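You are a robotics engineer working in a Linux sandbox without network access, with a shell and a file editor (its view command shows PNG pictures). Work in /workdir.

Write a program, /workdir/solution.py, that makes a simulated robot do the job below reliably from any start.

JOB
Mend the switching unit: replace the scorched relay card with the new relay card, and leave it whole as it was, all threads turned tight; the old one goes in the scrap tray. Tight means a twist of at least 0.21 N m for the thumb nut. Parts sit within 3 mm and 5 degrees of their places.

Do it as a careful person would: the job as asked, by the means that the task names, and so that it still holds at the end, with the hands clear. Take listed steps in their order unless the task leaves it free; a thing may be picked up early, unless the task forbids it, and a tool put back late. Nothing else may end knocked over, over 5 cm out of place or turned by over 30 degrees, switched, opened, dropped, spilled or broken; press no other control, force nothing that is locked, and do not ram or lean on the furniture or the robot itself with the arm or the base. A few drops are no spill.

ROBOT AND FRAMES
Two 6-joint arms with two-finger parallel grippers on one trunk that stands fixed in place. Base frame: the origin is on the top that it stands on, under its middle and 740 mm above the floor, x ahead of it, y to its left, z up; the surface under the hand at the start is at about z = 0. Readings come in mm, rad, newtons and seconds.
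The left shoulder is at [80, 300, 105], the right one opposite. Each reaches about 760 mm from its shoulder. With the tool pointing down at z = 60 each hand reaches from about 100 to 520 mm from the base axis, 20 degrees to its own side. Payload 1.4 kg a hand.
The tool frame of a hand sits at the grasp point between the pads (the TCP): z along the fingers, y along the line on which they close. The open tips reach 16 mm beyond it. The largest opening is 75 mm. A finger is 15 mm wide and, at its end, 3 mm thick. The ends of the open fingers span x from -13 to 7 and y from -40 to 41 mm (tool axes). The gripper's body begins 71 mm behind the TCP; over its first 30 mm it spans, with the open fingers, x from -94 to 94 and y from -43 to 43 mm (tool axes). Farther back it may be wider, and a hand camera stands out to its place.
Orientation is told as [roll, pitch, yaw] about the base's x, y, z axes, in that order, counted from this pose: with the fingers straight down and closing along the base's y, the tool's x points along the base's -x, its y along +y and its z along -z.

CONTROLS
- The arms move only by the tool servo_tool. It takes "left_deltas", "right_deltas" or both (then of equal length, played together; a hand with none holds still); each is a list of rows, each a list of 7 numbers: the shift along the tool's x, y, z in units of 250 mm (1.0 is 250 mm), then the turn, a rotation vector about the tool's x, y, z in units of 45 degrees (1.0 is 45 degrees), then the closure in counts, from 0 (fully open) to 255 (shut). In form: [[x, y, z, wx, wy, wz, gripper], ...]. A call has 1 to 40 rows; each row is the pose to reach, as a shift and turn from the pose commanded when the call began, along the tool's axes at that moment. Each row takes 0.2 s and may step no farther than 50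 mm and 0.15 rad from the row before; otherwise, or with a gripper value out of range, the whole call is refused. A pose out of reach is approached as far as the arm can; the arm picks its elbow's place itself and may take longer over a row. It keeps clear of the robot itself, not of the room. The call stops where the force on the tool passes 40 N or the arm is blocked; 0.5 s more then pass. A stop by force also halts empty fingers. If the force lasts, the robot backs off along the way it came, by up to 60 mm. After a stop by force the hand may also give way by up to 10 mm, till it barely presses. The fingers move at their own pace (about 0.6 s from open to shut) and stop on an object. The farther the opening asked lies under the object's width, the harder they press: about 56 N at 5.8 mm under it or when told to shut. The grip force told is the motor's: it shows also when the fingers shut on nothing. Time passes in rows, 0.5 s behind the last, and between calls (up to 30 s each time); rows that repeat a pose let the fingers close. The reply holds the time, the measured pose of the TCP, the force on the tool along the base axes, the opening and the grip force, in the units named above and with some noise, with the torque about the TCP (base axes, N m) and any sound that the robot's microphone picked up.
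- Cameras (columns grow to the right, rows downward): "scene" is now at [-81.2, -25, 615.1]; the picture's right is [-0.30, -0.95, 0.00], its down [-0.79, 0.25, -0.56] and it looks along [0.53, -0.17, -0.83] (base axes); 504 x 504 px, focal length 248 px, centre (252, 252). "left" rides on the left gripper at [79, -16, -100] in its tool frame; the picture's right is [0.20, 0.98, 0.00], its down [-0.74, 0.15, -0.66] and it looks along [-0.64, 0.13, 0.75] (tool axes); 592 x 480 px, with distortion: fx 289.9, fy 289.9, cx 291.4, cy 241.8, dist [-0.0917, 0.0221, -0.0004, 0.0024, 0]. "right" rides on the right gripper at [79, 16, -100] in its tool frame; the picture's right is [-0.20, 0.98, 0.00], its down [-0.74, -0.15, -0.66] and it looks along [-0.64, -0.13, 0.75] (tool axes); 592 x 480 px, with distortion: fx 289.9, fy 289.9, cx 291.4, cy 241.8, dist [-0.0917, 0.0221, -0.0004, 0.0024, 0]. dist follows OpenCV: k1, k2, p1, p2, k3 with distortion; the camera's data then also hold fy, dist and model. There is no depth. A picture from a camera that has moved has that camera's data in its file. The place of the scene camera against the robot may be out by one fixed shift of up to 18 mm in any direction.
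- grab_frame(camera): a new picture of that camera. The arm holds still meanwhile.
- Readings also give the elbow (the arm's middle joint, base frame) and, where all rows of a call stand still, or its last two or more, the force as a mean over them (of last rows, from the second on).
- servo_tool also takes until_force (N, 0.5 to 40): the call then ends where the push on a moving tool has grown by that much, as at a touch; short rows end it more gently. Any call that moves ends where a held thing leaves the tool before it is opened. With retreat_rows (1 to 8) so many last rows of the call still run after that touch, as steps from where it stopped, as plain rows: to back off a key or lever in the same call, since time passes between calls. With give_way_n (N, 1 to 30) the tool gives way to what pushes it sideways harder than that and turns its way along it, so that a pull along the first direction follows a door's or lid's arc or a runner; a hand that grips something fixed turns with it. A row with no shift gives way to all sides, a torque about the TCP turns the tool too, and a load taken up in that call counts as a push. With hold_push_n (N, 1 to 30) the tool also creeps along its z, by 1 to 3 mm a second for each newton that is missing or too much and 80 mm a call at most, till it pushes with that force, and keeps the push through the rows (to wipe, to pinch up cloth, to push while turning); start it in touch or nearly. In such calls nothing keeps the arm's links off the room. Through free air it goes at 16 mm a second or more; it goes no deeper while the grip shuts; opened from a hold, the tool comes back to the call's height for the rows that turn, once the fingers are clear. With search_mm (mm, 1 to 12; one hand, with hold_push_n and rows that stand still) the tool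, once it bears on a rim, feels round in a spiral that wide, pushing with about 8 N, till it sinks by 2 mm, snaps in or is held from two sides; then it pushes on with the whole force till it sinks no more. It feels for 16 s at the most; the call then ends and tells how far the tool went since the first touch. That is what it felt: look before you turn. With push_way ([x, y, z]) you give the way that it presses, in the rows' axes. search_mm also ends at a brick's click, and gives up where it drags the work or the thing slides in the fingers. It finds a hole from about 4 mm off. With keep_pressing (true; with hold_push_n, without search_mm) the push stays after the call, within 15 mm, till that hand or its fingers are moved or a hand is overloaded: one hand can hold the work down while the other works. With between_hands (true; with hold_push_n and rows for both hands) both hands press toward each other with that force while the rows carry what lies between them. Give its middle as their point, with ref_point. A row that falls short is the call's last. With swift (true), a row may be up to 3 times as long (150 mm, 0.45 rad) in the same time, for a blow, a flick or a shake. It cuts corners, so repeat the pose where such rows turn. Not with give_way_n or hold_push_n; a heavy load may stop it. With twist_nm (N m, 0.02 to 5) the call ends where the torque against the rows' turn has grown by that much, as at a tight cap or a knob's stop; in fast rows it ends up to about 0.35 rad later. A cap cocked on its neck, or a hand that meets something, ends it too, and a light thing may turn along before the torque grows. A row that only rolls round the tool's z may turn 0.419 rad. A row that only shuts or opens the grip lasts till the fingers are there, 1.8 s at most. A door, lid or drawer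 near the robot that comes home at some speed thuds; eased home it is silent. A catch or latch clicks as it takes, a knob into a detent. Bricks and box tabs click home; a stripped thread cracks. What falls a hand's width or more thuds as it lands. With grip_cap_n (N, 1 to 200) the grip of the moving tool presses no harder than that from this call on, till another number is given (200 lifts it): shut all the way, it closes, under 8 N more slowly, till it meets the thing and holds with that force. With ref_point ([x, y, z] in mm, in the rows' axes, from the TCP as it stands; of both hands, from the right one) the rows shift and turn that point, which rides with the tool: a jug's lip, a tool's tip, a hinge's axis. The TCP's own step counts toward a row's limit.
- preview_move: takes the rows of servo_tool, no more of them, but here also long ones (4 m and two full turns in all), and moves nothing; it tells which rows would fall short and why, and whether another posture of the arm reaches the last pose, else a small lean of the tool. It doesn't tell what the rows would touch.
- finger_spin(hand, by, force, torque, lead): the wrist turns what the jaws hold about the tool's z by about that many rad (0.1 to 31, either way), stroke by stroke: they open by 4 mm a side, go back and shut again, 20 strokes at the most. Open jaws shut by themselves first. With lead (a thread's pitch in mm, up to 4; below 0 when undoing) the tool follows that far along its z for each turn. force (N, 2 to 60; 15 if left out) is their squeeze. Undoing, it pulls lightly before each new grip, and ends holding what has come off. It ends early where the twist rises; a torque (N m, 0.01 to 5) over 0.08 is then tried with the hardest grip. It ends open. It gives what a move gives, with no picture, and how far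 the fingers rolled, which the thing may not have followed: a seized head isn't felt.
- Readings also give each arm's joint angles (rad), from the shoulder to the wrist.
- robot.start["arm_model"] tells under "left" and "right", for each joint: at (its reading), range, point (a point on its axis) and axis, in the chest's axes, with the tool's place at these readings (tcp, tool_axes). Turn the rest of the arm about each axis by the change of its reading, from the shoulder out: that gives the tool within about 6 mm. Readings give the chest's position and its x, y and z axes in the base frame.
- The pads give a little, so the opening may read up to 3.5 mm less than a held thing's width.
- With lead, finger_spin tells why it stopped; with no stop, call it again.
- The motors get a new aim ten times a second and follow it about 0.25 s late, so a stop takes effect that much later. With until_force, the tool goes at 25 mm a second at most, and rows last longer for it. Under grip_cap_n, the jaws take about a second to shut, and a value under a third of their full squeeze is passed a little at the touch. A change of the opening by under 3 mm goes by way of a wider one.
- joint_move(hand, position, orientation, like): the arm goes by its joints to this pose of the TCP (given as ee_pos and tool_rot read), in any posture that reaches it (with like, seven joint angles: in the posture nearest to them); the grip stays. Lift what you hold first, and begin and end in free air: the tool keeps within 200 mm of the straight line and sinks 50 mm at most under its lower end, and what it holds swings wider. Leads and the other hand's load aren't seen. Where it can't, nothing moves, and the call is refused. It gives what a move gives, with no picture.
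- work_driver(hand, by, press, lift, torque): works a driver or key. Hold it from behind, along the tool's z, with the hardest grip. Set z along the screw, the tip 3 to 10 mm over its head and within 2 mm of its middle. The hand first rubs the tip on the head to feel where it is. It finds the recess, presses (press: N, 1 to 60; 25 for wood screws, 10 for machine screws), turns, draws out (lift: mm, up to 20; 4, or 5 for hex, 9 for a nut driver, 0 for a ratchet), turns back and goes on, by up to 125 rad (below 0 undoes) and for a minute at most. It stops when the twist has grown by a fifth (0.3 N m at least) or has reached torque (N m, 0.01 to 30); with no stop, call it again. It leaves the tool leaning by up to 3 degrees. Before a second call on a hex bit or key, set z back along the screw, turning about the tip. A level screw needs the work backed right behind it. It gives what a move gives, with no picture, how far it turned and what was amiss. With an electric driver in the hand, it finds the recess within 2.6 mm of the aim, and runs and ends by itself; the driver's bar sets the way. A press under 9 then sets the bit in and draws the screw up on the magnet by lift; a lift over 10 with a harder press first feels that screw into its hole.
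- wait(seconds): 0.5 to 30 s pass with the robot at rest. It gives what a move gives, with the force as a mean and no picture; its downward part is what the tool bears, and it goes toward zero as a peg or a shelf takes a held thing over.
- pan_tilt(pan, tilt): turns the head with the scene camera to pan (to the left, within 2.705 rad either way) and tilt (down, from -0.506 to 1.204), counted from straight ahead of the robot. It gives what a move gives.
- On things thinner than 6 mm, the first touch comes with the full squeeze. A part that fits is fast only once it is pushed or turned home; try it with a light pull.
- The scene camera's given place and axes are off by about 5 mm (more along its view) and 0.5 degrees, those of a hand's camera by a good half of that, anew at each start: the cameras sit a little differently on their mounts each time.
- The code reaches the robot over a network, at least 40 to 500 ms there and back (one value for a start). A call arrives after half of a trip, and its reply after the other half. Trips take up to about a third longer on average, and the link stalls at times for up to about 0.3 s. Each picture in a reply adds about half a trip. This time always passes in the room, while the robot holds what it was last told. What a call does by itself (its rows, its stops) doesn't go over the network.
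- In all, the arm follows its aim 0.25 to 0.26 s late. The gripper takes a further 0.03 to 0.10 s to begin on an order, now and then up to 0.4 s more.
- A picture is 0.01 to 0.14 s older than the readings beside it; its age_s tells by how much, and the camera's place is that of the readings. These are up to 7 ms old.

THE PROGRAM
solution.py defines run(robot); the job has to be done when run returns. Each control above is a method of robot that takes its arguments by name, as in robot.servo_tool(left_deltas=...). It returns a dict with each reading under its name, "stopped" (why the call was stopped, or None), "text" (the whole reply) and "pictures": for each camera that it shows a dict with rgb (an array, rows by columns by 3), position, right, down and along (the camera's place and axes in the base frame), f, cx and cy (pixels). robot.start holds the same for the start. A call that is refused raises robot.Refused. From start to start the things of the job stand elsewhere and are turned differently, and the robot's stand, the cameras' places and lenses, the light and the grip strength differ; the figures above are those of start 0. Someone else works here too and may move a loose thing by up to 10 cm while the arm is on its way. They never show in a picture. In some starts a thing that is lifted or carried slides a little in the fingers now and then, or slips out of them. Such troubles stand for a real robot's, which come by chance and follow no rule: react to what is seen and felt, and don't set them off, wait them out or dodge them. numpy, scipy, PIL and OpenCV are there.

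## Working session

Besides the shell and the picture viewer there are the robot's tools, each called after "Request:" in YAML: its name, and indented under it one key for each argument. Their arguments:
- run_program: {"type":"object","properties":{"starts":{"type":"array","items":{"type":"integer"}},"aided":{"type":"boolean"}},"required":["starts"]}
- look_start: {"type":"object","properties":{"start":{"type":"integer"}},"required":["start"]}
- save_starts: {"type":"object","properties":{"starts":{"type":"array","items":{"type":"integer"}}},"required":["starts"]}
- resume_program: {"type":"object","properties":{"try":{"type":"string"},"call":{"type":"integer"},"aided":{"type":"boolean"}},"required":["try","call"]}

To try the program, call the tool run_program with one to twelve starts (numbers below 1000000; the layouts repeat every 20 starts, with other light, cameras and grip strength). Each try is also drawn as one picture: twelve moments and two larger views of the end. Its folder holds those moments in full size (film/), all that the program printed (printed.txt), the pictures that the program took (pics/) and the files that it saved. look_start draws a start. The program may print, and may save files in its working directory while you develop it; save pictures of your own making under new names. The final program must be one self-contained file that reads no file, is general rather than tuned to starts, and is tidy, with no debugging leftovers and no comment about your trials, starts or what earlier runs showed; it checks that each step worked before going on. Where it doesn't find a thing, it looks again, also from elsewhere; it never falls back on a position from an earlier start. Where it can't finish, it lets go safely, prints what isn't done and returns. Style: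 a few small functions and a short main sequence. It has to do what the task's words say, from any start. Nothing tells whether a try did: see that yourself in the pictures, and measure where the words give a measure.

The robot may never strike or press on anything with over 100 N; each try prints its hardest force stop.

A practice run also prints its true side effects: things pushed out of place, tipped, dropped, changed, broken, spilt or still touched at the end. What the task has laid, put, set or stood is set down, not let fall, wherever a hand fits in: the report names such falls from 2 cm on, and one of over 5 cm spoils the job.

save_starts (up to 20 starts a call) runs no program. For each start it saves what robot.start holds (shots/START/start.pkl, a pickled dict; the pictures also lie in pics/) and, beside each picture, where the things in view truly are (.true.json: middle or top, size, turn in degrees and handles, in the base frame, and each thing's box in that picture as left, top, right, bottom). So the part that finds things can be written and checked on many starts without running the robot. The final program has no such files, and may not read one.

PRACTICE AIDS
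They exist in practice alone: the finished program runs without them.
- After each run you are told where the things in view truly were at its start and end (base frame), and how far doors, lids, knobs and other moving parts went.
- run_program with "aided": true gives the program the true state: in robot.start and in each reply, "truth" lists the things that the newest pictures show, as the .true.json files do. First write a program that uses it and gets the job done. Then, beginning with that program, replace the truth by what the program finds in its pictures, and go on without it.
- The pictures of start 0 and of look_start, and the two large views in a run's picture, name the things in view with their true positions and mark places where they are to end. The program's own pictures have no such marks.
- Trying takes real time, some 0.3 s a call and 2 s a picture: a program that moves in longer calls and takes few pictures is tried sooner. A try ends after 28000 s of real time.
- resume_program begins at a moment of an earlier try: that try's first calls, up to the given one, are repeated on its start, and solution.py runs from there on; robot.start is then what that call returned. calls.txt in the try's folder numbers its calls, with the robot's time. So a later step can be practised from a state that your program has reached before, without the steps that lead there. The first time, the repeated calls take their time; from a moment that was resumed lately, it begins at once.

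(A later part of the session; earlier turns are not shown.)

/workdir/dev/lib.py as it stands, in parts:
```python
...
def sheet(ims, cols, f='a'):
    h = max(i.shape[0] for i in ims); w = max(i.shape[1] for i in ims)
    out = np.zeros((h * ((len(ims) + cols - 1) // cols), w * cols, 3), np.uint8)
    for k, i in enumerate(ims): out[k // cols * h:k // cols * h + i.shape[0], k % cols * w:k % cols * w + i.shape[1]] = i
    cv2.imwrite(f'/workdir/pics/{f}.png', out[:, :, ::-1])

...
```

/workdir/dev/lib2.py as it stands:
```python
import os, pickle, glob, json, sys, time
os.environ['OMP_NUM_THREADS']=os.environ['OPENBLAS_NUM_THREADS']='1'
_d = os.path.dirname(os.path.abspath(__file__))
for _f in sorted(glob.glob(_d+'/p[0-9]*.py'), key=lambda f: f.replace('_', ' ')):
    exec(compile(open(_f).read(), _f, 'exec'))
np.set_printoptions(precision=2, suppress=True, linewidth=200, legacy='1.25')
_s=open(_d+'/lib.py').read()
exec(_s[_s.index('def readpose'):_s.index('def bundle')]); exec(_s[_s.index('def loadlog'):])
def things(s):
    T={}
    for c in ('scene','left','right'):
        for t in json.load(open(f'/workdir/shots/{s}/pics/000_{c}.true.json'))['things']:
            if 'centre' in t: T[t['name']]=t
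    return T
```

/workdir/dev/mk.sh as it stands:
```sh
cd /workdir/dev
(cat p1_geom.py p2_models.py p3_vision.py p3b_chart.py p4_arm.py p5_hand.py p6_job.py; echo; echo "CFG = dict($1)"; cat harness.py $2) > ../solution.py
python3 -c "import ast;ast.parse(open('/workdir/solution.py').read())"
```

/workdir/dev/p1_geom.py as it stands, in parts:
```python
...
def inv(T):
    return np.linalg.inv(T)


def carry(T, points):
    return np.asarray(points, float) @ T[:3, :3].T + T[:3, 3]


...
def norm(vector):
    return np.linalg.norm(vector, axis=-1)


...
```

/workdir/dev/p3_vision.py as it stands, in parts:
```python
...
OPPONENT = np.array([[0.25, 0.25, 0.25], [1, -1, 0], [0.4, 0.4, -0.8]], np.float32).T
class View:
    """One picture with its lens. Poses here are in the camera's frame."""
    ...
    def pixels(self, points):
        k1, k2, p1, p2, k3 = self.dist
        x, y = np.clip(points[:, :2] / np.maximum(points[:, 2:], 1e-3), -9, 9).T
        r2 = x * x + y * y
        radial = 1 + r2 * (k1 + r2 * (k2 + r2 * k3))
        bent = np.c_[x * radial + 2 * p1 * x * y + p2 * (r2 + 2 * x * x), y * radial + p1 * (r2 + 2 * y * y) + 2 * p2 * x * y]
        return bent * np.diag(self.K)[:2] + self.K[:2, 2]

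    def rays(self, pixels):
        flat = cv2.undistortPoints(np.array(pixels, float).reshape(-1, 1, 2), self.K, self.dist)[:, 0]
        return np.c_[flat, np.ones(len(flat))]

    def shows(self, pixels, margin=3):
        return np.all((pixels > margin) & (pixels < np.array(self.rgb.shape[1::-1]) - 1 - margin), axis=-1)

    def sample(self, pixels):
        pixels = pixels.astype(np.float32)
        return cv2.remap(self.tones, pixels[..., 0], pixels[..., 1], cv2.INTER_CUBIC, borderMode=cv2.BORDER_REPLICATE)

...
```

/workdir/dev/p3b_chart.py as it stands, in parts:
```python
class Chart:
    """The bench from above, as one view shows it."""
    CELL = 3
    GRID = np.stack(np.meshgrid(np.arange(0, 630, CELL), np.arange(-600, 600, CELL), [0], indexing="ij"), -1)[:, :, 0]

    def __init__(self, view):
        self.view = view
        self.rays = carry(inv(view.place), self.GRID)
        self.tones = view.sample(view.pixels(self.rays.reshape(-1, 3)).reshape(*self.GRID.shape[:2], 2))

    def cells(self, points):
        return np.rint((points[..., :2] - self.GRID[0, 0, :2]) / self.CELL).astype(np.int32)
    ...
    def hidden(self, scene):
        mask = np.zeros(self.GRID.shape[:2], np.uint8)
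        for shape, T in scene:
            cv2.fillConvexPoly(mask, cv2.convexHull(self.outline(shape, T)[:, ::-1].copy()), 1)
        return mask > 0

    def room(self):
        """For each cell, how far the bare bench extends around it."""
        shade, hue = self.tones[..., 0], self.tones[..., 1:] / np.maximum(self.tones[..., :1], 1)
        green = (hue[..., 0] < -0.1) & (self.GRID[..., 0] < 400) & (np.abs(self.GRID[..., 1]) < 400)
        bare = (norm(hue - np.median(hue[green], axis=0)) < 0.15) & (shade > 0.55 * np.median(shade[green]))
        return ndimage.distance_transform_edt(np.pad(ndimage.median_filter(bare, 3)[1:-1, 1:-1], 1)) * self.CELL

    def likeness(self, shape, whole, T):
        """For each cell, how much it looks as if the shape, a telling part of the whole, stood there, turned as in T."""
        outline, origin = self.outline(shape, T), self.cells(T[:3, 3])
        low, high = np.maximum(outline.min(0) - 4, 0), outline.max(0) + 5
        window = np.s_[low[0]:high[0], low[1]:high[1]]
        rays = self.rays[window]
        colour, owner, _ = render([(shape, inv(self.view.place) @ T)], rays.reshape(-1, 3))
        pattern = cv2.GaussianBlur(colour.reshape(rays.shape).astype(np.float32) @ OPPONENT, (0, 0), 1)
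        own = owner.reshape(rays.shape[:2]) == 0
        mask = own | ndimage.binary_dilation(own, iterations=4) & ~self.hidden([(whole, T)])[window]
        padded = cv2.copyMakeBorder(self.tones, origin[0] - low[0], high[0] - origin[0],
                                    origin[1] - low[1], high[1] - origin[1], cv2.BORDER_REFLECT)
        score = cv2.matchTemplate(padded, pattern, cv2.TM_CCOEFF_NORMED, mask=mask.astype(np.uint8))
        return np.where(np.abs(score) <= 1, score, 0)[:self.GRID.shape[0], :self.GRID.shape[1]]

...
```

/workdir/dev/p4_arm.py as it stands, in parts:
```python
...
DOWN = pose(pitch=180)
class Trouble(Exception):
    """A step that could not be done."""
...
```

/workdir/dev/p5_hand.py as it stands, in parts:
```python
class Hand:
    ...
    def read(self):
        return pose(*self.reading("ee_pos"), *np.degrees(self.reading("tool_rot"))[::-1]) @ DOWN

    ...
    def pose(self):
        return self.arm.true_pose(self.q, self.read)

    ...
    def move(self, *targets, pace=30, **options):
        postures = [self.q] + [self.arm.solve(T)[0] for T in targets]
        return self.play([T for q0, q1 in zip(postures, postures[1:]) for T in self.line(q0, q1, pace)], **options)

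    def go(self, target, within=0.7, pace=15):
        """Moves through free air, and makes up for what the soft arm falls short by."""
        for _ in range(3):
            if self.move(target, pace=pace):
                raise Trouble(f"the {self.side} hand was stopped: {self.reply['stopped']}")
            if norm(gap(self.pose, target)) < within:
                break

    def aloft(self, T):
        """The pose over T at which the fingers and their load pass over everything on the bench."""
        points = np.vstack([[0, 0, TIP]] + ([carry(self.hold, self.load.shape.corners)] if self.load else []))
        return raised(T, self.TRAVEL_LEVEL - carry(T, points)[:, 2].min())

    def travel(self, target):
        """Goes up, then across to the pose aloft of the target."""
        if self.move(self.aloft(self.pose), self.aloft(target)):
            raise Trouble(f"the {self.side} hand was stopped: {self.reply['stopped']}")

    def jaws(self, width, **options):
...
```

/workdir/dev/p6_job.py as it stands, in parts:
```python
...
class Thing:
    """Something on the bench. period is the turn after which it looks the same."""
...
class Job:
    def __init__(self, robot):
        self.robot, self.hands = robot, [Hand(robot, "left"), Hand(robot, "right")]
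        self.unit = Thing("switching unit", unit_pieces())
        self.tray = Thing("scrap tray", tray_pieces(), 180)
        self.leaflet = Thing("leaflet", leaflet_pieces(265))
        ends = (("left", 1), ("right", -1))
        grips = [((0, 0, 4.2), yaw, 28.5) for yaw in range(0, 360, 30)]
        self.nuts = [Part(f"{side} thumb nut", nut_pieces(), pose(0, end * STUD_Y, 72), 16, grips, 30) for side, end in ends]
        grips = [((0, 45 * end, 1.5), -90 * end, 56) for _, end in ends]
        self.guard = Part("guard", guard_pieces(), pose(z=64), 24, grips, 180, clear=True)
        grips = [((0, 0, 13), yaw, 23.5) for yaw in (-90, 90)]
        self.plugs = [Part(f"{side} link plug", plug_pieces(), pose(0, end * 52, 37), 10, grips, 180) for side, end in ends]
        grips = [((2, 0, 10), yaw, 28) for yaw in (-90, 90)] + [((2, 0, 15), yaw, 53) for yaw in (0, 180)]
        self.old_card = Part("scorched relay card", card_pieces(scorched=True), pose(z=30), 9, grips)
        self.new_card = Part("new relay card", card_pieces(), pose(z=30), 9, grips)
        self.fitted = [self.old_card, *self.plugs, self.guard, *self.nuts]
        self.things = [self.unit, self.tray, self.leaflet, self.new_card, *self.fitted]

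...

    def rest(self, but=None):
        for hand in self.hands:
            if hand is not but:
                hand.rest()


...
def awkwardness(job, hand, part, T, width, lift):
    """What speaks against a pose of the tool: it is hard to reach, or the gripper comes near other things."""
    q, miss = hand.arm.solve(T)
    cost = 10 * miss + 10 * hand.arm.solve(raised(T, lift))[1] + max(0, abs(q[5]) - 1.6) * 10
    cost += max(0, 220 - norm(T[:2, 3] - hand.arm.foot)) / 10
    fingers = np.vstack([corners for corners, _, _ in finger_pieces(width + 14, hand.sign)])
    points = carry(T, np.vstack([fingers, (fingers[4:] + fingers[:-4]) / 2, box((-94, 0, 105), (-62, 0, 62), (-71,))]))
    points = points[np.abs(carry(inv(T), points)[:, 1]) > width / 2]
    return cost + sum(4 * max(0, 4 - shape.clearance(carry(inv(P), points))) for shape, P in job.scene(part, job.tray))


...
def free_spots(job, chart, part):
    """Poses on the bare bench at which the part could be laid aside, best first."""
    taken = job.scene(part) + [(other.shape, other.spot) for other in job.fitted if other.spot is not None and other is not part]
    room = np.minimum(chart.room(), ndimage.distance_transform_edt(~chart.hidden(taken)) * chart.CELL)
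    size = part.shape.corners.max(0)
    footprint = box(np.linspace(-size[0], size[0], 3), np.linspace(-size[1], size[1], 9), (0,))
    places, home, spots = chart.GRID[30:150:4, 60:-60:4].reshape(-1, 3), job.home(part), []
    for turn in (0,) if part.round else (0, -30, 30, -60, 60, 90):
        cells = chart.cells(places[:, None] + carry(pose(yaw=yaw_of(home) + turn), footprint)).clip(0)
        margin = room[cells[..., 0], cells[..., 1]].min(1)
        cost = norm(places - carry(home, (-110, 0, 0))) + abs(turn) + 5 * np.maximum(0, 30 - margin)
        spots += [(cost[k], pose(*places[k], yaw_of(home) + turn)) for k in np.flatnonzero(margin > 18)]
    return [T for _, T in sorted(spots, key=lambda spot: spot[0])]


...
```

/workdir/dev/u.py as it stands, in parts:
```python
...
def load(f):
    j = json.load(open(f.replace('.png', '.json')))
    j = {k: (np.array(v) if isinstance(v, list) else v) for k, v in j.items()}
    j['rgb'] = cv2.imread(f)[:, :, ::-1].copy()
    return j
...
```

Request:
run_program:
  starts: [4,7,0,5]
  aided: true

```text
start 4: the program ran to its end; ended at 4 s after 2 calls; force stops 0; side effects: none; picture: runs/008_start4/film.png
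truly, at the start (base frame, mm): relay card middle [296.0, 238.0, 13.0], turned 103.0 degrees; clear guard middle [238.0, -92.0, 68.0], turned -90.0 degrees; link plug middle [238.0, -40.0, 50.0], turned -90.0 degrees; thumb nut middle [238.0, 6.0, 79.0], turned -90.0 degrees; link plug middle [238.0, -144.0, 50.0], turned -90.0 degrees; thumb nut middle [238.0, -190.0, 79.0], turned -90.0 degrees; scorched relay card middle [238.0, -92.0, 41.0], turned -90.0 degrees; scrap tray top [191.0, -411.0, 4.0], turned -92.0 degrees; scrap tray middle [191.0, -411.0, 15.0], turned -92.0 degrees; leaflet middle [448.0, -72.0, 133.0], turned -100.0 degrees
truly, at the end (base frame, mm): relay card middle [296.0, 238.0, 13.0], turned 103.0 degrees; clear guard middle [238.0, -92.0, 68.0], turned -90.0 degrees; link plug middle [238.0, -40.0, 50.0], turned -90.0 degrees; thumb nut middle [238.0, 6.0, 79.0], turned -90.0 degrees; link plug middle [238.0, -144.0, 50.0], turned -90.0 degrees; thumb nut middle [238.0, -190.0, 79.0], turned -90.0 degrees; scorched relay card middle [238.0, -92.0, 41.0], turned -90.0 degrees; scrap tray top [191.0, -411.0, 4.0], turned -92.0 degrees; scrap tray middle [191.0, -411.0, 15.0], turned -92.0 degrees; leaflet middle [448.0, -72.0, 133.0], turned -100.0 degrees
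, in survey
    job.rest()
    ~~~~~~~~^^
  File "solution.py", line 656, in rest
    hand.rest()
    ~~~~~~~~~^^
  File "solution.py", line 597, in rest
    self.travel(pose(*self.arm.foot, 0, 80 * self.sign) @ pose(240) @ DOWN)
    ~~~~~~~~~~~^^^^^^^^^^^^^^^^^^^^^^^^^^^^^^^^^^^^^^^^^^^^^^^^^^^^^^^^^^^^
  File "solution.py", line 589, in travel
    raise Trouble(f"the {self.side} hand was stopped: {self.reply['stopped']}")
<run_path>.Trouble: the left hand was stopped: stopped in row 9 (left hand): the arm was blocked (forearm on something outside); the commanded pose is now the measured one

calls 2 pics 0 real 2 cpu 1 last step 0

start 7: the program ran to its end; ended at 5 s after 2 calls; force stops 0; side effects: none; picture: runs/008_start7/film.png
truly, at the start (base frame, mm): relay card middle [299.0, 432.0, 17.0], turned -144.0 degrees; clear guard middle [338.0, 108.0, 68.0], turned -90.0 degrees; link plug middle [338.0, 160.0, 50.0], turned -90.0 degrees; thumb nut middle [338.0, 206.0, 79.0], turned -90.0 degrees; link plug middle [338.0, 56.0, 50.0], turned -90.0 degrees; thumb nut middle [338.0, 10.0, 79.0], turned -90.0 degrees; scorched relay card middle [338.0, 108.0, 41.0], turned -90.0 degrees; scrap tray top [332.0, -217.0, 4.0], turned -97.0 degrees; scrap tray middle [332.0, -217.0, 15.0], turned -97.0 degrees; leaflet middle [545.0, 100.0, 133.0], turned -85.0 degrees
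truly, at the end (base frame, mm): relay card middle [299.0, 432.0, 17.0], turned -144.0 degrees; clear guard middle [338.0, 108.0, 68.0], turned -90.0 degrees; link plug middle [338.0, 160.0, 50.0], turned -90.0 degrees; thumb nut middle [338.0, 206.0, 79.0], turned -90.0 degrees; link plug middle [338.0, 56.0, 50.0], turned -90.0 degrees; thumb nut middle [338.0, 10.0, 79.0], turned -90.0 degrees; scorched relay card middle [338.0, 108.0, 41.0], turned -90.0 degrees; scrap tray top [332.0, -217.0, 4.0], turned -97.0 degrees; scrap tray middle [332.0, -217.0, 15.0], turned -97.0 degrees; leaflet middle [545.0, 100.0, 133.0], turned -85.0 degrees
  File "solution.py", line 698, in survey
    job.rest()
    ~~~~~~~~^^
  File "solution.py", line 656, in rest
    hand.rest()
    ~~~~~~~~~^^
  File "solution.py", line 597, in rest
    self.travel(pose(*self.arm.foot, 0, 80 * self.sign) @ pose(240) @ DOWN)
    ~~~~~~~~~~~^^^^^^^^^^^^^^^^^^^^^^^^^^^^^^^^^^^^^^^^^^^^^^^^^^^^^^^^^^^^
  File "solution.py", line 589, in travel
    raise Trouble(f"the {self.side} hand was stopped: {self.reply['stopped']}")
<run_path>.Trouble: the left hand was stopped: stopped in row 15 (left hand): the arm was blocked; the commanded pose is now the measured one

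calls 2 pics 0 real 2 cpu 1 last step 0

start 0: the program ran to its end; ended at 5 s after 2 calls; force stops 0; side effects: none; picture: runs/008_start0/film.png
truly, at the start (base frame, mm): relay card middle [286.0, 124.0, 18.0], turned 172.0 degrees; clear guard middle [238.0, -92.0, 68.0], turned -90.0 degrees; link plug middle [238.0, -40.0, 50.0], turned -90.0 degrees; thumb nut middle [238.0, 6.0, 79.0], turned -90.0 degrees; link plug middle [238.0, -144.0, 50.0], turned -90.0 degrees; thumb nut middle [238.0, -190.0, 79.0], turned -90.0 degrees; scorched relay card middle [238.0, -92.0, 41.0], turned -90.0 degrees; scrap tray top [285.0, -374.0, 4.0], turned -117.0 degrees; scrap tray middle [285.0, -374.0, 15.0], turned -117.0 degrees; leaflet middle [494.0, -28.0, 133.0], turned -83.0 degrees
truly, at the end (base frame, mm): relay card middle [286.0, 124.0, 18.0], turned 172.0 degrees; clear guard middle [238.0, -92.0, 68.0], turned -90.0 degrees; link plug middle [238.0, -40.0, 50.0], turned -90.0 degrees; thumb nut middle [238.0, 6.0, 79.0], turned -90.0 degrees; link plug middle [238.0, -144.0, 50.0], turned -90.0 degrees; thumb nut middle [238.0, -190.0, 79.0], turned -90.0 degrees; scorched relay card middle [238.0, -92.0, 41.0], turned -90.0 degrees; scrap tray top [285.0, -374.0, 4.0], turned -117.0 degrees; scrap tray middle [285.0, -374.0, 15.0], turned -117.0 degrees; leaflet middle [494.0, -28.0, 133.0], turned -83.0 degrees
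 in survey
    job.rest()
    ~~~~~~~~^^
  File "solution.py", line 656, in rest
    hand.rest()
    ~~~~~~~~~^^
  File "solution.py", line 597, in rest
    self.travel(pose(*self.arm.foot, 0, 80 * self.sign) @ pose(240) @ DOWN)
    ~~~~~~~~~~~^^^^^^^^^^^^^^^^^^^^^^^^^^^^^^^^^^^^^^^^^^^^^^^^^^^^^^^^^^^^
  File "solution.py", line 589, in travel
    raise Trouble(f"the {self.side} hand was stopped: {self.reply['stopped']}")
<run_path>.Trouble: the left hand was stopped: stopped in row 10 (left hand): the arm was blocked (forearm on something outside); the commanded pose is now the measured one

calls 2 pics 0 real 2 cpu 1 last step 0

start 5: the program ran to its end; ended at 4 s after 2 calls; force stops 0; side effects: none; picture: runs/008_start5/film.png
truly, at the start (base frame, mm): relay card middle [145.0, 167.0, 13.0], turned 139.0 degrees; clear guard middle [238.0, -92.0, 68.0], turned -90.0 degrees; link plug middle [238.0, -40.0, 50.0], turned -90.0 degrees; thumb nut middle [238.0, 6.0, 79.0], turned -90.0 degrees; link plug middle [238.0, -144.0, 50.0], turned -90.0 degrees; thumb nut middle [238.0, -190.0, 79.0], turned -90.0 degrees; scorched relay card middle [238.0, -92.0, 41.0], turned -90.0 degrees; scrap tray top [269.0, -361.0, 4.0], turned -115.0 degrees; scrap tray middle [269.0, -361.0, 15.0], turned -115.0 degrees; leaflet middle [467.0, 32.0, 133.0], turned -82.0 degrees
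truly, at the end (base frame, mm): relay card middle [145.0, 167.0, 13.0], turned 139.0 degrees; clear guard middle [238.0, -92.0, 68.0], turned -90.0 degrees; link plug middle [238.0, -40.0, 50.0], turned -90.0 degrees; thumb nut middle [238.0, 6.0, 79.0], turned -90.0 degrees; link plug middle [238.0, -144.0, 50.0], turned -90.0 degrees; thumb nut middle [238.0, -190.0, 79.0], turned -90.0 degrees; scorched relay card middle [238.0, -92.0, 41.0], turned -90.0 degrees; scrap tray top [269.0, -361.0, 4.0], turned -115.0 degrees; scrap tray middle [269.0, -361.0, 15.0], turned -115.0 degrees; leaflet middle [467.0, 32.0, 133.0], turned -82.0 degrees
, in survey
    job.rest()
    ~~~~~~~~^^
  File "solution.py", line 656, in rest
    hand.rest()
    ~~~~~~~~~^^
  File "solution.py", line 597, in rest
    self.travel(pose(*self.arm.foot, 0, 80 * self.sign) @ pose(240) @ DOWN)
    ~~~~~~~~~~~^^^^^^^^^^^^^^^^^^^^^^^^^^^^^^^^^^^^^^^^^^^^^^^^^^^^^^^^^^^^
  File "solution.py", line 589, in travel
    raise Trouble(f"the {self.side} hand was stopped: {self.reply['stopped']}")
<run_path>.Trouble: the left hand was stopped: stopped in row 9 (left hand): the arm was blocked (forearm on something outside); the commanded pose is now the measured one

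calls 2 pics 0 real 2 cpu 1 last step 0
```

```bash
cd /workdir/runs; ls; cat 008*/dev.txt | cut -c1-200; for r in 009 010 011; do grep -E "^  |====|!!" $r*/dev.txt | cut -c1-170; done
```

```text
002_start3
003_start2
004_start2
005_start2
006_start2
007_start2
008_start0
008_start4
008_start5
008_start7
==== step 0 find_things  call 0 real 1 cpu 1
1 pan_tilt 
2 t4 L move<travel<rest 15 [311.4 353.8 119.4  -9.1  -4.8  21.1] F [0.7, -3.7, 0.4] Mz -0.09 op 75.0  stopped in row 10 (left hand): the arm was blocked (forearm on something outside); the commanded p
!!!! TROUBLE the left hand was stopped: stopped in row 10 (left hand): the arm was blocked (forearm on something outside); the commanded pose is now the measured one
Traceback (most recent call last):
  File "solution.py", line 1084, in run
    try: _run(spy)
         ~~~~^^^^^
  File "solution.py", line 1010, in run
    step(job, *what)
    ~~~~^^^^^^^^^^^^
  File "solution.py", line 1073, in wrapped_step
    try: return f(job, *a)
                ~^^^^^^^^^
  File "solution.py", line 723, in find_things
    chart = survey(job)
  File "solution.py", line 698, in survey
    job.rest()
    ~~~~~~~~^^
  File "solution.py", line 656, in rest
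    hand.rest()
    ~~~~~~~~~^^
  File "solution.py", line 597, in rest
    self.travel(pose(*self.arm.foot, 0, 80 * self.sign) @ pose(240) @ DOWN)
    ~~~~~~~~~~~^^^^^^^^^^^^^^^^^^^^^^^^^^^^^^^^^^^^^^^^^^^^^^^^^^^^^^^^^^^^
  File "solution.py", line 589, in travel
    raise Trouble(f"the {self.side} hand was stopped: {self.reply['stopped']}")
<run_path>.Trouble: the left hand was stopped: stopped in row 10 (left hand): the arm was blocked (forearm on something outside); the commanded pose is now the measured one

==== step 0 find_things  call 0 real 1 cpu 1
1 pan_tilt 
2 t4 L move<travel<rest 15 [320.1 347.  124.4 -12.8  -4.   20.1] F [-1.4, -1.9, -3.5] Mz -0.02 op 75.1  stopped in row 9 (left hand): the arm was blocked (forearm on something outside); the commanded 
!!!! TROUBLE the left hand was stopped: stopped in row 9 (left hand): the arm was blocked (forearm on something outside); the commanded pose is now the measured one
Traceback (most recent call last):
  File "solution.py", line 1084, in run
    try: _run(spy)
         ~~~~^^^^^
  File "solution.py", line 1010, in run
    step(job, *what)
    ~~~~^^^^^^^^^^^^
  File "solution.py", line 1073, in wrapped_step
    try: return f(job, *a)
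                ~^^^^^^^^^
  File "solution.py", line 723, in find_things
    chart = survey(job)
  File "solution.py", line 698, in survey
    job.rest()
    ~~~~~~~~^^
  File "solution.py", line 656, in rest
    hand.rest()
    ~~~~~~~~~^^
  File "solution.py", line 597, in rest
    self.travel(pose(*self.arm.foot, 0, 80 * self.sign) @ pose(240) @ DOWN)
    ~~~~~~~~~~~^^^^^^^^^^^^^^^^^^^^^^^^^^^^^^^^^^^^^^^^^^^^^^^^^^^^^^^^^^^^
  File "solution.py", line 589, in travel
    raise Trouble(f"the {self.side} hand was stopped: {self.reply['stopped']}")
<run_path>.Trouble: the left hand was stopped: stopped in row 9 (left hand): the arm was blocked (forearm on something outside); the commanded pose is now the measured one

==== step 0 find_things  call 0 real 1 cpu 1
1 pan_tilt 
2 t4 L move<travel<rest 15 [281.9 361.7 125.8  -7.8  -0.2  19.5] F [0.1, -3.6, -0.7] Mz -0.05 op 74.9  stopped in row 9 (left hand): the arm was blocked (forearm on something outside); the commanded p
!!!! TROUBLE the left hand was stopped: stopped in row 9 (left hand): the arm was blocked (forearm on something outside); the commanded pose is now the measured one
Traceback (most recent call last):
  File "solution.py", line 1084, in run
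    try: _run(spy)
         ~~~~^^^^^
  File "solution.py", line 1010, in run
    step(job, *what)
    ~~~~^^^^^^^^^^^^
  File "solution.py", line 1073, in wrapped_step
    try: return f(job, *a)
                ~^^^^^^^^^
  File "solution.py", line 723, in find_things
    chart = survey(job)
  File "solution.py", line 698, in survey
    job.rest()
    ~~~~~~~~^^
  File "solution.py", line 656, in rest
    hand.rest()
    ~~~~~~~~~^^
  File "solution.py", line 597, in rest
    self.travel(pose(*self.arm.foot, 0, 80 * self.sign) @ pose(240) @ DOWN)
    ~~~~~~~~~~~^^^^^^^^^^^^^^^^^^^^^^^^^^^^^^^^^^^^^^^^^^^^^^^^^^^^^^^^^^^^
  File "solution.py", line 589, in travel
    raise Trouble(f"the {self.side} hand was stopped: {self.reply['stopped']}")
<run_path>.Trouble: the left hand was stopped: stopped in row 9 (left hand): the arm was blocked (forearm on something outside); the commanded pose is now the measured one

==== step 0 find_things  call 0 real 1 cpu 1
1 pan_tilt 
2 t5 L move<travel<rest 15 [143.5 506.5 118.8   0.2   1.1  68.8] F [0.6, -0.6, 0.5] Mz 0.0 op 74.9  stopped in row 15 (left hand): the arm was blocked; the commanded pose is now the measured one
!!!! TROUBLE the left hand was stopped: stopped in row 15 (left hand): the arm was blocked; the commanded pose is now the measured one
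Traceback (most recent call last):
  File "solution.py", line 1084, in run
    try: _run(spy)
         ~~~~^^^^^
  File "solution.py", line 1010, in run
    step(job, *what)
    ~~~~^^^^^^^^^^^^
  File "solution.py", line 1073, in wrapped_step
    try: return f(job, *a)
                ~^^^^^^^^^
  File "solution.py", line 723, in find_things
    chart = survey(job)
  File "solution.py", line 698, in survey
    job.rest()
    ~~~~~~~~^^
  File "solution.py", line 656, in rest
    hand.rest()
    ~~~~~~~~~^^
  File "solution.py", line 597, in rest
    self.travel(pose(*self.arm.foot, 0, 80 * self.sign) @ pose(240) @ DOWN)
    ~~~~~~~~~~~^^^^^^^^^^^^^^^^^^^^^^^^^^^^^^^^^^^^^^^^^^^^^^^^^^^^^^^^^^^^
  File "solution.py", line 589, in travel
    raise Trouble(f"the {self.side} hand was stopped: {self.reply['stopped']}")
<run_path>.Trouble: the left hand was stopped: stopped in row 15 (left hand): the arm was blocked; the commanded pose is now the measured one
grep: 009*/dev.txt: No such file or directory
grep: 010*/dev.txt: No such file or directory
grep: 011*/dev.txt: No such file or directory
```

View /workdir/runs/008_start0/film.png

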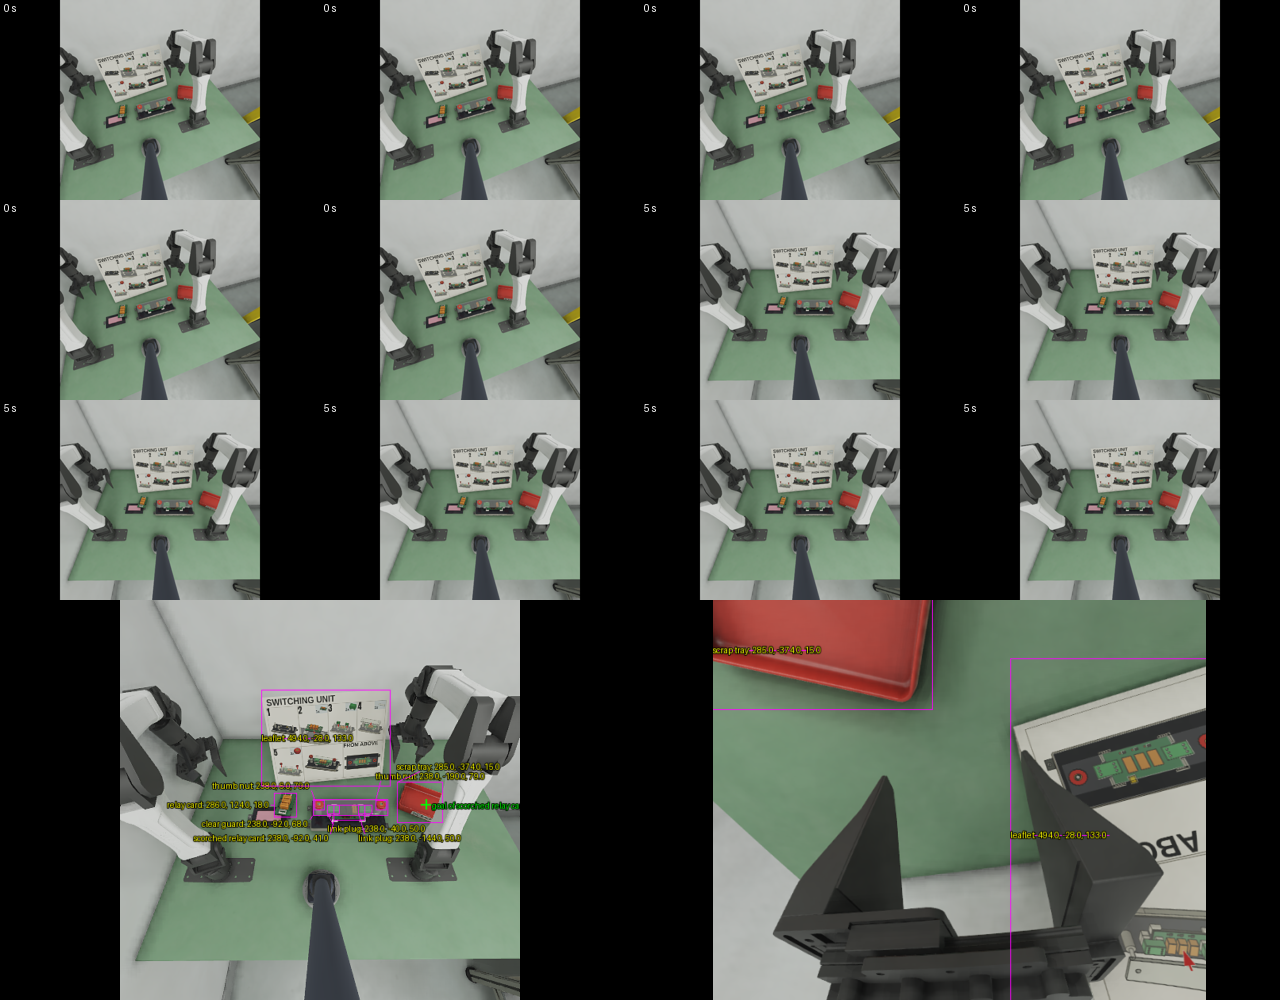

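```bash
cd /workdir/dev; cat > t14.py <<'E'
from lib2 import *
class R:
    def __init__(s,st): s.start=st
    def servo_tool(s,**k): print(np.array(list(k.values())[0])*[250,250,250,45,45,45,1]); return {**s.start,'stopped':None}
job=Job(R(pickle.load(open(f'/workdir/shots/0/start.pkl','rb'))))
h=job.hands[0]; print(h.arm.foot,h.arm.low,h.arm.high,h.arm.point); h.rest()
E
python3 t14.py; cat ../runs/008_start0/printed.txt | head -20
```

```text
[ 60.  300.1] [-2.54 -1.5   0.07 -1.5   0.07 -2.02] [2.98 2.02 3.01 1.5  3.07 2.02] [[ 60.  300.  -40.9]
 [ 80.  299.8   0. ]
 [194.2 299.1 238.1]
 [446.3 297.5 244.8]
 [485.  297.3 170.3]
 [445.2 297.2 135.5]]
[[  0.09  -0.08  -9.1    0.    -0.     0.     0.  ]
 [ 21.41  17.05  -9.04   0.02  -0.09  -5.72   0.  ]
 [ 42.73  34.19  -8.98   0.03  -0.18 -11.44   0.  ]
 [ 64.05  51.32  -8.92   0.04  -0.26 -17.17   0.  ]
 [ 85.37  68.45  -8.86   0.05  -0.34 -22.89   0.  ]
 [106.69  85.59  -8.8    0.05  -0.41 -28.61   0.  ]
 [128.02 102.72  -8.74   0.06  -0.48 -34.33   0.  ]
 [143.59 123.37  -8.77   0.05  -0.55 -40.05   0.  ]
 [159.33 145.94  -8.82   0.05  -0.61 -45.78   0.  ]
 [178.78 167.59  -8.82   0.04  -0.66 -51.5    0.  ]
 [201.4  187.05  -8.77   0.03  -0.71 -57.22   0.  ]
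 [226.14 203.31  -8.67   0.02  -0.75 -62.94   0.  ]
 [251.68 215.81  -8.53   0.    -0.79 -68.67   0.  ]
 [276.72 224.54  -8.35  -0.01  -0.81 -74.39   0.  ]
 [298.58 239.79  -8.27  -0.03  -0.84 -80.11   0.  ]]
 in survey
    job.rest()
    ~~~~~~~~^^
  File "solution.py", line 656, in rest
    hand.rest()
    ~~~~~~~~~^^
  File "solution.py", line 597, in rest
    self.travel(pose(*self.arm.foot, 0, 80 * self.sign) @ pose(240) @ DOWN)
    ~~~~~~~~~~~^^^^^^^^^^^^^^^^^^^^^^^^^^^^^^^^^^^^^^^^^^^^^^^^^^^^^^^^^^^^
  File "solution.py", line 589, in travel
    raise Trouble(f"the {self.side} hand was stopped: {self.reply['stopped']}")
<run_path>.Trouble: the left hand was stopped: stopped in row 10 (left hand): the arm was blocked (forearm on something outside); the commanded pose is now the measured one

calls 2 pics 0 real 2 cpu 1 last step 0
```

```bash
cd /workdir/dev; cat > t15.py <<'E'
from lib2 import *
ims=[]
for s in range(20):
    st=pickle.load(open(f'/workdir/shots/{s}/start.pkl','rb')); v=View(st['pictures']['scene'])
    G=np.stack(np.meshgrid(np.arange(900,-300,-3),np.arange(800,-800,-3),[0],indexing='ij'),-1)[:,:,0]
    px=v.pixels(carry(inv(v.place),G.reshape(-1,3))).reshape(*G.shape[:2],2).astype(np.float32)
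    im=cv2.remap(v.rgb,px[...,0],px[...,1],cv2.INTER_LINEAR); t=im.astype(np.float32)@OPPONENT
    g=(t[...,1]/np.maximum(t[...,0],1)<-.12)&(t[...,0]>40)
    ys=G[0,g.sum(0)>25,1]; xs=G[g.sum(1)>25,0,0]; T=things(s)
    print(s,T['clear guard']['centre'][:2],'y',ys.min(),ys.max(),'x',xs.min(),xs.max(),'card',T['relay card']['centre'][:2],'tray',T['scrap tray']['centre'][:2],st['head pan, tilt'])
    if s in (0,4,7,12,9,15): ims.append(im)
sheet(ims,3)
E
python3 t15.py
```

```text
0 [238.0, -92.0] y -637 452 x -144 660 card [286.0, 124.0] tray [285.0, -374.0] [-0.307, 0.983]
1 [338.0, 8.0] y -523 554 x -48 747 card [403.0, 280.0] tray [200.0, -209.0] [0.07, 1.072]
2 [338.0, 58.0] y -496 596 x -264 762 card [426.0, 234.0] tray [223.0, -201.0] [-0.105, 1.103]
3 [338.0, 58.0] y -466 617 x -54 756 card [271.0, 212.0] tray [247.0, -194.0] [0.021, 1.016]
4 [238.0, -92.0] y -652 437 x -150 657 card [296.0, 238.0] tray [191.0, -411.0] [-0.218, 1.173]
5 [238.0, -92.0] y -643 464 x -144 675 card [145.0, 167.0] tray [269.0, -361.0] [-0.3, 1.063]
6 [338.0, 58.0] y -496 599 x -63 747 card [266.0, 337.0] tray [357.0, -264.0] [0.038, 0.855]
7 [338.0, 108.0] y -451 626 x -48 756 card [299.0, 432.0] tray [332.0, -217.0] [0.188, 0.775]
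8 [338.0, 108.0] y -445 638 x -45 762 card [264.0, 292.0] tray [265.0, -210.0] [0.061, 0.942]
9 [288.0, 8.0] y -523 560 x -96 705 card [242.0, 345.0] tray [256.0, -299.0] [0.012, 1.019]
10 [338.0, 58.0] y -484 608 x -63 747 card [414.0, 264.0] tray [245.0, -184.0] [-0.01, 1.164]
11 [238.0, -92.0] y -631 461 x -159 648 card [206.0, 112.0] tray [309.0, -384.0] [-0.305, 1.145]
12 [338.0, -42.0] y -580 515 x -60 747 card [330.0, 309.0] tray [259.0, -326.0] [-0.059, 1.134]
13 [338.0, 8.0] y -553 557 x -63 759 card [277.0, 339.0] tray [404.0, -255.0] [0.099, 0.988]
14 [288.0, 58.0] y -469 614 x -99 702 card [350.0, 271.0] tray [220.0, -243.0] [-0.054, 0.977]
15 [338.0, 58.0] y -484 614 x -231 891 card [392.0, 357.0] tray [211.0, -208.0] [0.052, 1.025]
16 [338.0, 8.0] y -529 563 x -51 753 card [363.0, 220.0] tray [276.0, -307.0] [-0.12, 1.0]
17 [338.0, -42.0] y -589 506 x -69 738 card [420.0, 272.0] tray [292.0, -310.0] [-0.103, 0.983]
18 [288.0, -42.0] y -607 485 x -117 690 card [330.0, 134.0] tray [300.0, -322.0] [-0.159, 0.96]
19 [288.0, -42.0] y -592 497 x -102 705 card [363.0, 238.0] tray [389.0, -363.0] [-0.237, 0.778]
```

View /workdir/pics/a.png

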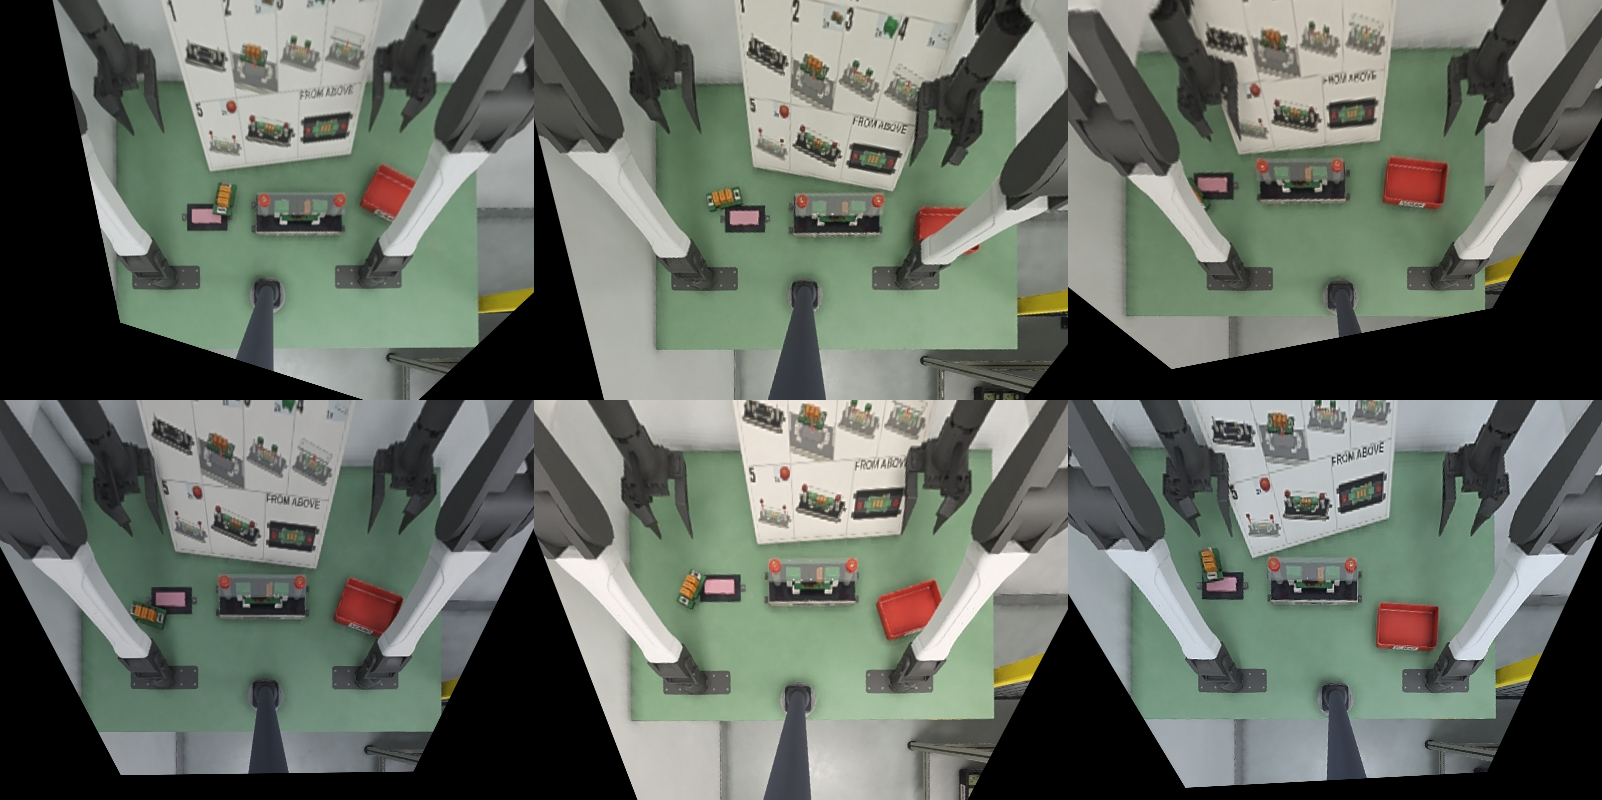

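```bash
cd /workdir/dev; python3 - <<'E'
s=open('p3b_chart.py').read()
a=s.index("    def room"); b=s.index("    def likeness")
s=s[:a]+'''    def bare(self):
        """The cells in which the bench's own green shows."""
        shade, hue = self.tones[..., 0], self.tones[..., 1:] / np.maximum(self.tones[..., :1], 1)
        green = (hue[..., 0] < -0.1) & (self.GRID[..., 0] < 400) & (np.abs(self.GRID[..., 1]) < 400)
        bare = (norm(hue - np.median(hue[green], axis=0)) < 0.15) & (shade > 0.55 * np.median(shade[green]))
        return np.pad(ndimage.median_filter(bare & self.in_view, 3)[1:-1, 1:-1], 1)

    def sides(self):
        """How far the bench reaches to the right and to the left."""
        across = self.GRID[0, ndimage.binary_opening(self.bare(), iterations=2).sum(0) > 15, 1]
        return across.min(), across.max()

'''+s[b:]
s=s.replace('''        self.tones = view.sample(view.pixels(self.rays.reshape(-1, 3)).reshape(*self.GRID.shape[:2], 2))
''','''        pixels = view.pixels(self.rays.reshape(-1, 3)).reshape(*self.GRID.shape[:2], 2)
        self.tones, self.in_view = view.sample(pixels), view.shows(pixels)
''').replace("np.arange(-600, 600, CELL)","np.arange(-660, 660, CELL)")
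open('p3b_chart.py','w').write(s)
s=open('p5_hand.py').read()
a=s.index("    def rest")
s=s[:a]+'''    def rest(self, sides):
        """Takes the arm out of the other's way and out of the scene camera's sight, but keeps it over the bench."""
        if not self.resting:
            room = np.clip(self.arm.foot[1] + 170 * self.sign, sides[0] + 170, sides[1] - 170) - self.arm.foot[1]
            place = pose(*self.arm.foot, 170, np.degrees(np.arcsin(room / 230))) @ pose(230) @ DOWN
            self.pass_through(self.aloft(self.pose), place)
            self.resting = True


'''
s=s.replace('''        if self.move(self.aloft(self.pose), self.aloft(target)):
            raise Trouble(f"the {self.side} hand was stopped: {self.reply['stopped']}")
''','''        self.pass_through(max(self.pose, self.aloft(self.pose), key=lambda T: T[2, 3]), self.aloft(target))
''').replace('''            if self.move(target, pace=pace):
                raise Trouble(f"the {self.side} hand was stopped: {self.reply['stopped']}")
''','''            self.pass_through(target, pace=pace)
''').replace('''    def go(self''','''    def pass_through(self, *targets, pace=30):
        if self.move(*targets, pace=pace):
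            raise Trouble(f"the {self.side} hand was {self.reply['stopped']}")

    def go(self''')
open('p5_hand.py','w').write(s)
s=open('p6_job.py').read()
s=s.replace("hand.rest()","hand.rest(self.sides)").replace('''        self.unit = Thing(''','''        self.sides = Chart(View(robot.start["pictures"]["scene"])).sides()
        self.unit = Thing(''')
s=s.replace("room = np.minimum(chart.room(), ndimage.distance_transform_edt(~chart.hidden(taken)) * chart.CELL)","room = ndimage.distance_transform_edt(chart.bare() & ~chart.hidden(taken)) * chart.CELL").replace("60:-60:4","80:-80:4")
s=s.replace('''    return cost + sum(4 * max''','''    cost += max(0, job.sides[0] + 35 - points[:, 1].min(), points[:, 1].max() + 35 - job.sides[1]) * 2
    return cost + sum(4 * max''')
open('p6_job.py','w').write(s)
E
python3 - <<'E'
import sys; sys.path.insert(0,'/workdir/dev')
from lib2 import *
for s in range(20): print(np.array(Chart(View(pickle.load(open(f'/workdir/shots/{s}/start.pkl','rb'))['pictures']['scene'])).sides())-things(s)['clear guard']['centre'][1],end=' ')
E
sh mk.sh "stop=3"
```

```text
[-538.  542.] [-527.  547.] [-550.  536.] [-523.  557.] [-556.  527.] [-547.  554.] [-553.  542.] [-558.  519.] [-552.  528.] [-530.  547.] [-544.  551.] [-535.  551.] [-534.  555.] [-560.  547.] [-523.  554.] [-538.  554.] [-533.  553.] [-546.  546.] [-567.  528.] [-546.  537.] 
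```

Request:
run_program:
  starts: [4,7]
  aided: true

```text
start 4: the program ran to its end; ended at 52 s after 23 calls; force stops 0; side effects: none; picture: runs/009_start4/film.png
truly, at the start (base frame, mm): relay card middle [296.0, 238.0, 13.0], turned 103.0 degrees; clear guard middle [238.0, -92.0, 68.0], turned -90.0 degrees; link plug middle [238.0, -40.0, 50.0], turned -90.0 degrees; thumb nut middle [238.0, 6.0, 79.0], turned -90.0 degrees; link plug middle [238.0, -144.0, 50.0], turned -90.0 degrees; thumb nut middle [238.0, -190.0, 79.0], turned -90.0 degrees; scorched relay card middle [238.0, -92.0, 41.0], turned -90.0 degrees; scrap tray top [191.0, -411.0, 4.0], turned -92.0 degrees; scrap tray middle [191.0, -411.0, 15.0], turned -92.0 degrees; leaflet middle [448.0, -72.0, 133.0], turned -100.0 degrees
truly, at the end (base frame, mm): relay card middle [296.0, 238.0, 13.0], turned 103.0 degrees; clear guard middle [238.0, -92.0, 68.0], turned -90.0 degrees; link plug middle [238.0, -40.0, 50.0], turned -90.0 degrees; thumb nut middle [238.0, 6.0, 79.0], turned -90.0 degrees; link plug middle [238.0, -144.0, 50.0], turned -90.0 degrees; thumb nut middle [238.0, -190.0, 79.0], turned -90.0 degrees; scorched relay card middle [238.0, -92.0, 41.0], turned -90.0 degrees; scrap tray top [191.0, -411.0, 4.0], turned -92.0 degrees; leaflet middle [448.0, -72.0, 133.0], turned -100.0 degrees; scrap tray middle [191.0, -411.0, 15.0], turned -92.0 degrees
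calls 23 pics 7 real 32 cpu 12 last step 3

start 7: the program ran to its end; ended at 51 s after 23 calls; force stops 0; side effects: none; picture: runs/009_start7/film.png
truly, at the start (base frame, mm): relay card middle [299.0, 432.0, 17.0], turned -144.0 degrees; clear guard middle [338.0, 108.0, 68.0], turned -90.0 degrees; link plug middle [338.0, 160.0, 50.0], turned -90.0 degrees; thumb nut middle [338.0, 206.0, 79.0], turned -90.0 degrees; link plug middle [338.0, 56.0, 50.0], turned -90.0 degrees; thumb nut middle [338.0, 10.0, 79.0], turned -90.0 degrees; scorched relay card middle [338.0, 108.0, 41.0], turned -90.0 degrees; scrap tray top [332.0, -217.0, 4.0], turned -97.0 degrees; scrap tray middle [332.0, -217.0, 15.0], turned -97.0 degrees; leaflet middle [545.0, 100.0, 133.0], turned -85.0 degrees
truly, at the end (base frame, mm): relay card middle [299.0, 432.0, 17.0], turned -144.0 degrees; clear guard middle [338.0, 108.0, 68.0], turned -90.0 degrees; link plug middle [338.0, 160.0, 50.0], turned -90.0 degrees; thumb nut middle [338.0, 206.0, 79.0], turned -90.0 degrees; link plug middle [338.0, 56.0, 50.0], turned -90.0 degrees; thumb nut middle [338.0, 10.0, 79.0], turned -90.0 degrees; scorched relay card middle [338.0, 108.0, 41.0], turned -90.0 degrees; scrap tray top [332.0, -217.0, 4.0], turned -97.0 degrees; leaflet middle [545.0, 100.0, 133.0], turned -85.0 degrees; scrap tray middle [332.0, -217.0, 15.0], turned -97.0 degrees
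calls 23 pics 7 real 31 cpu 12 last step 3
```

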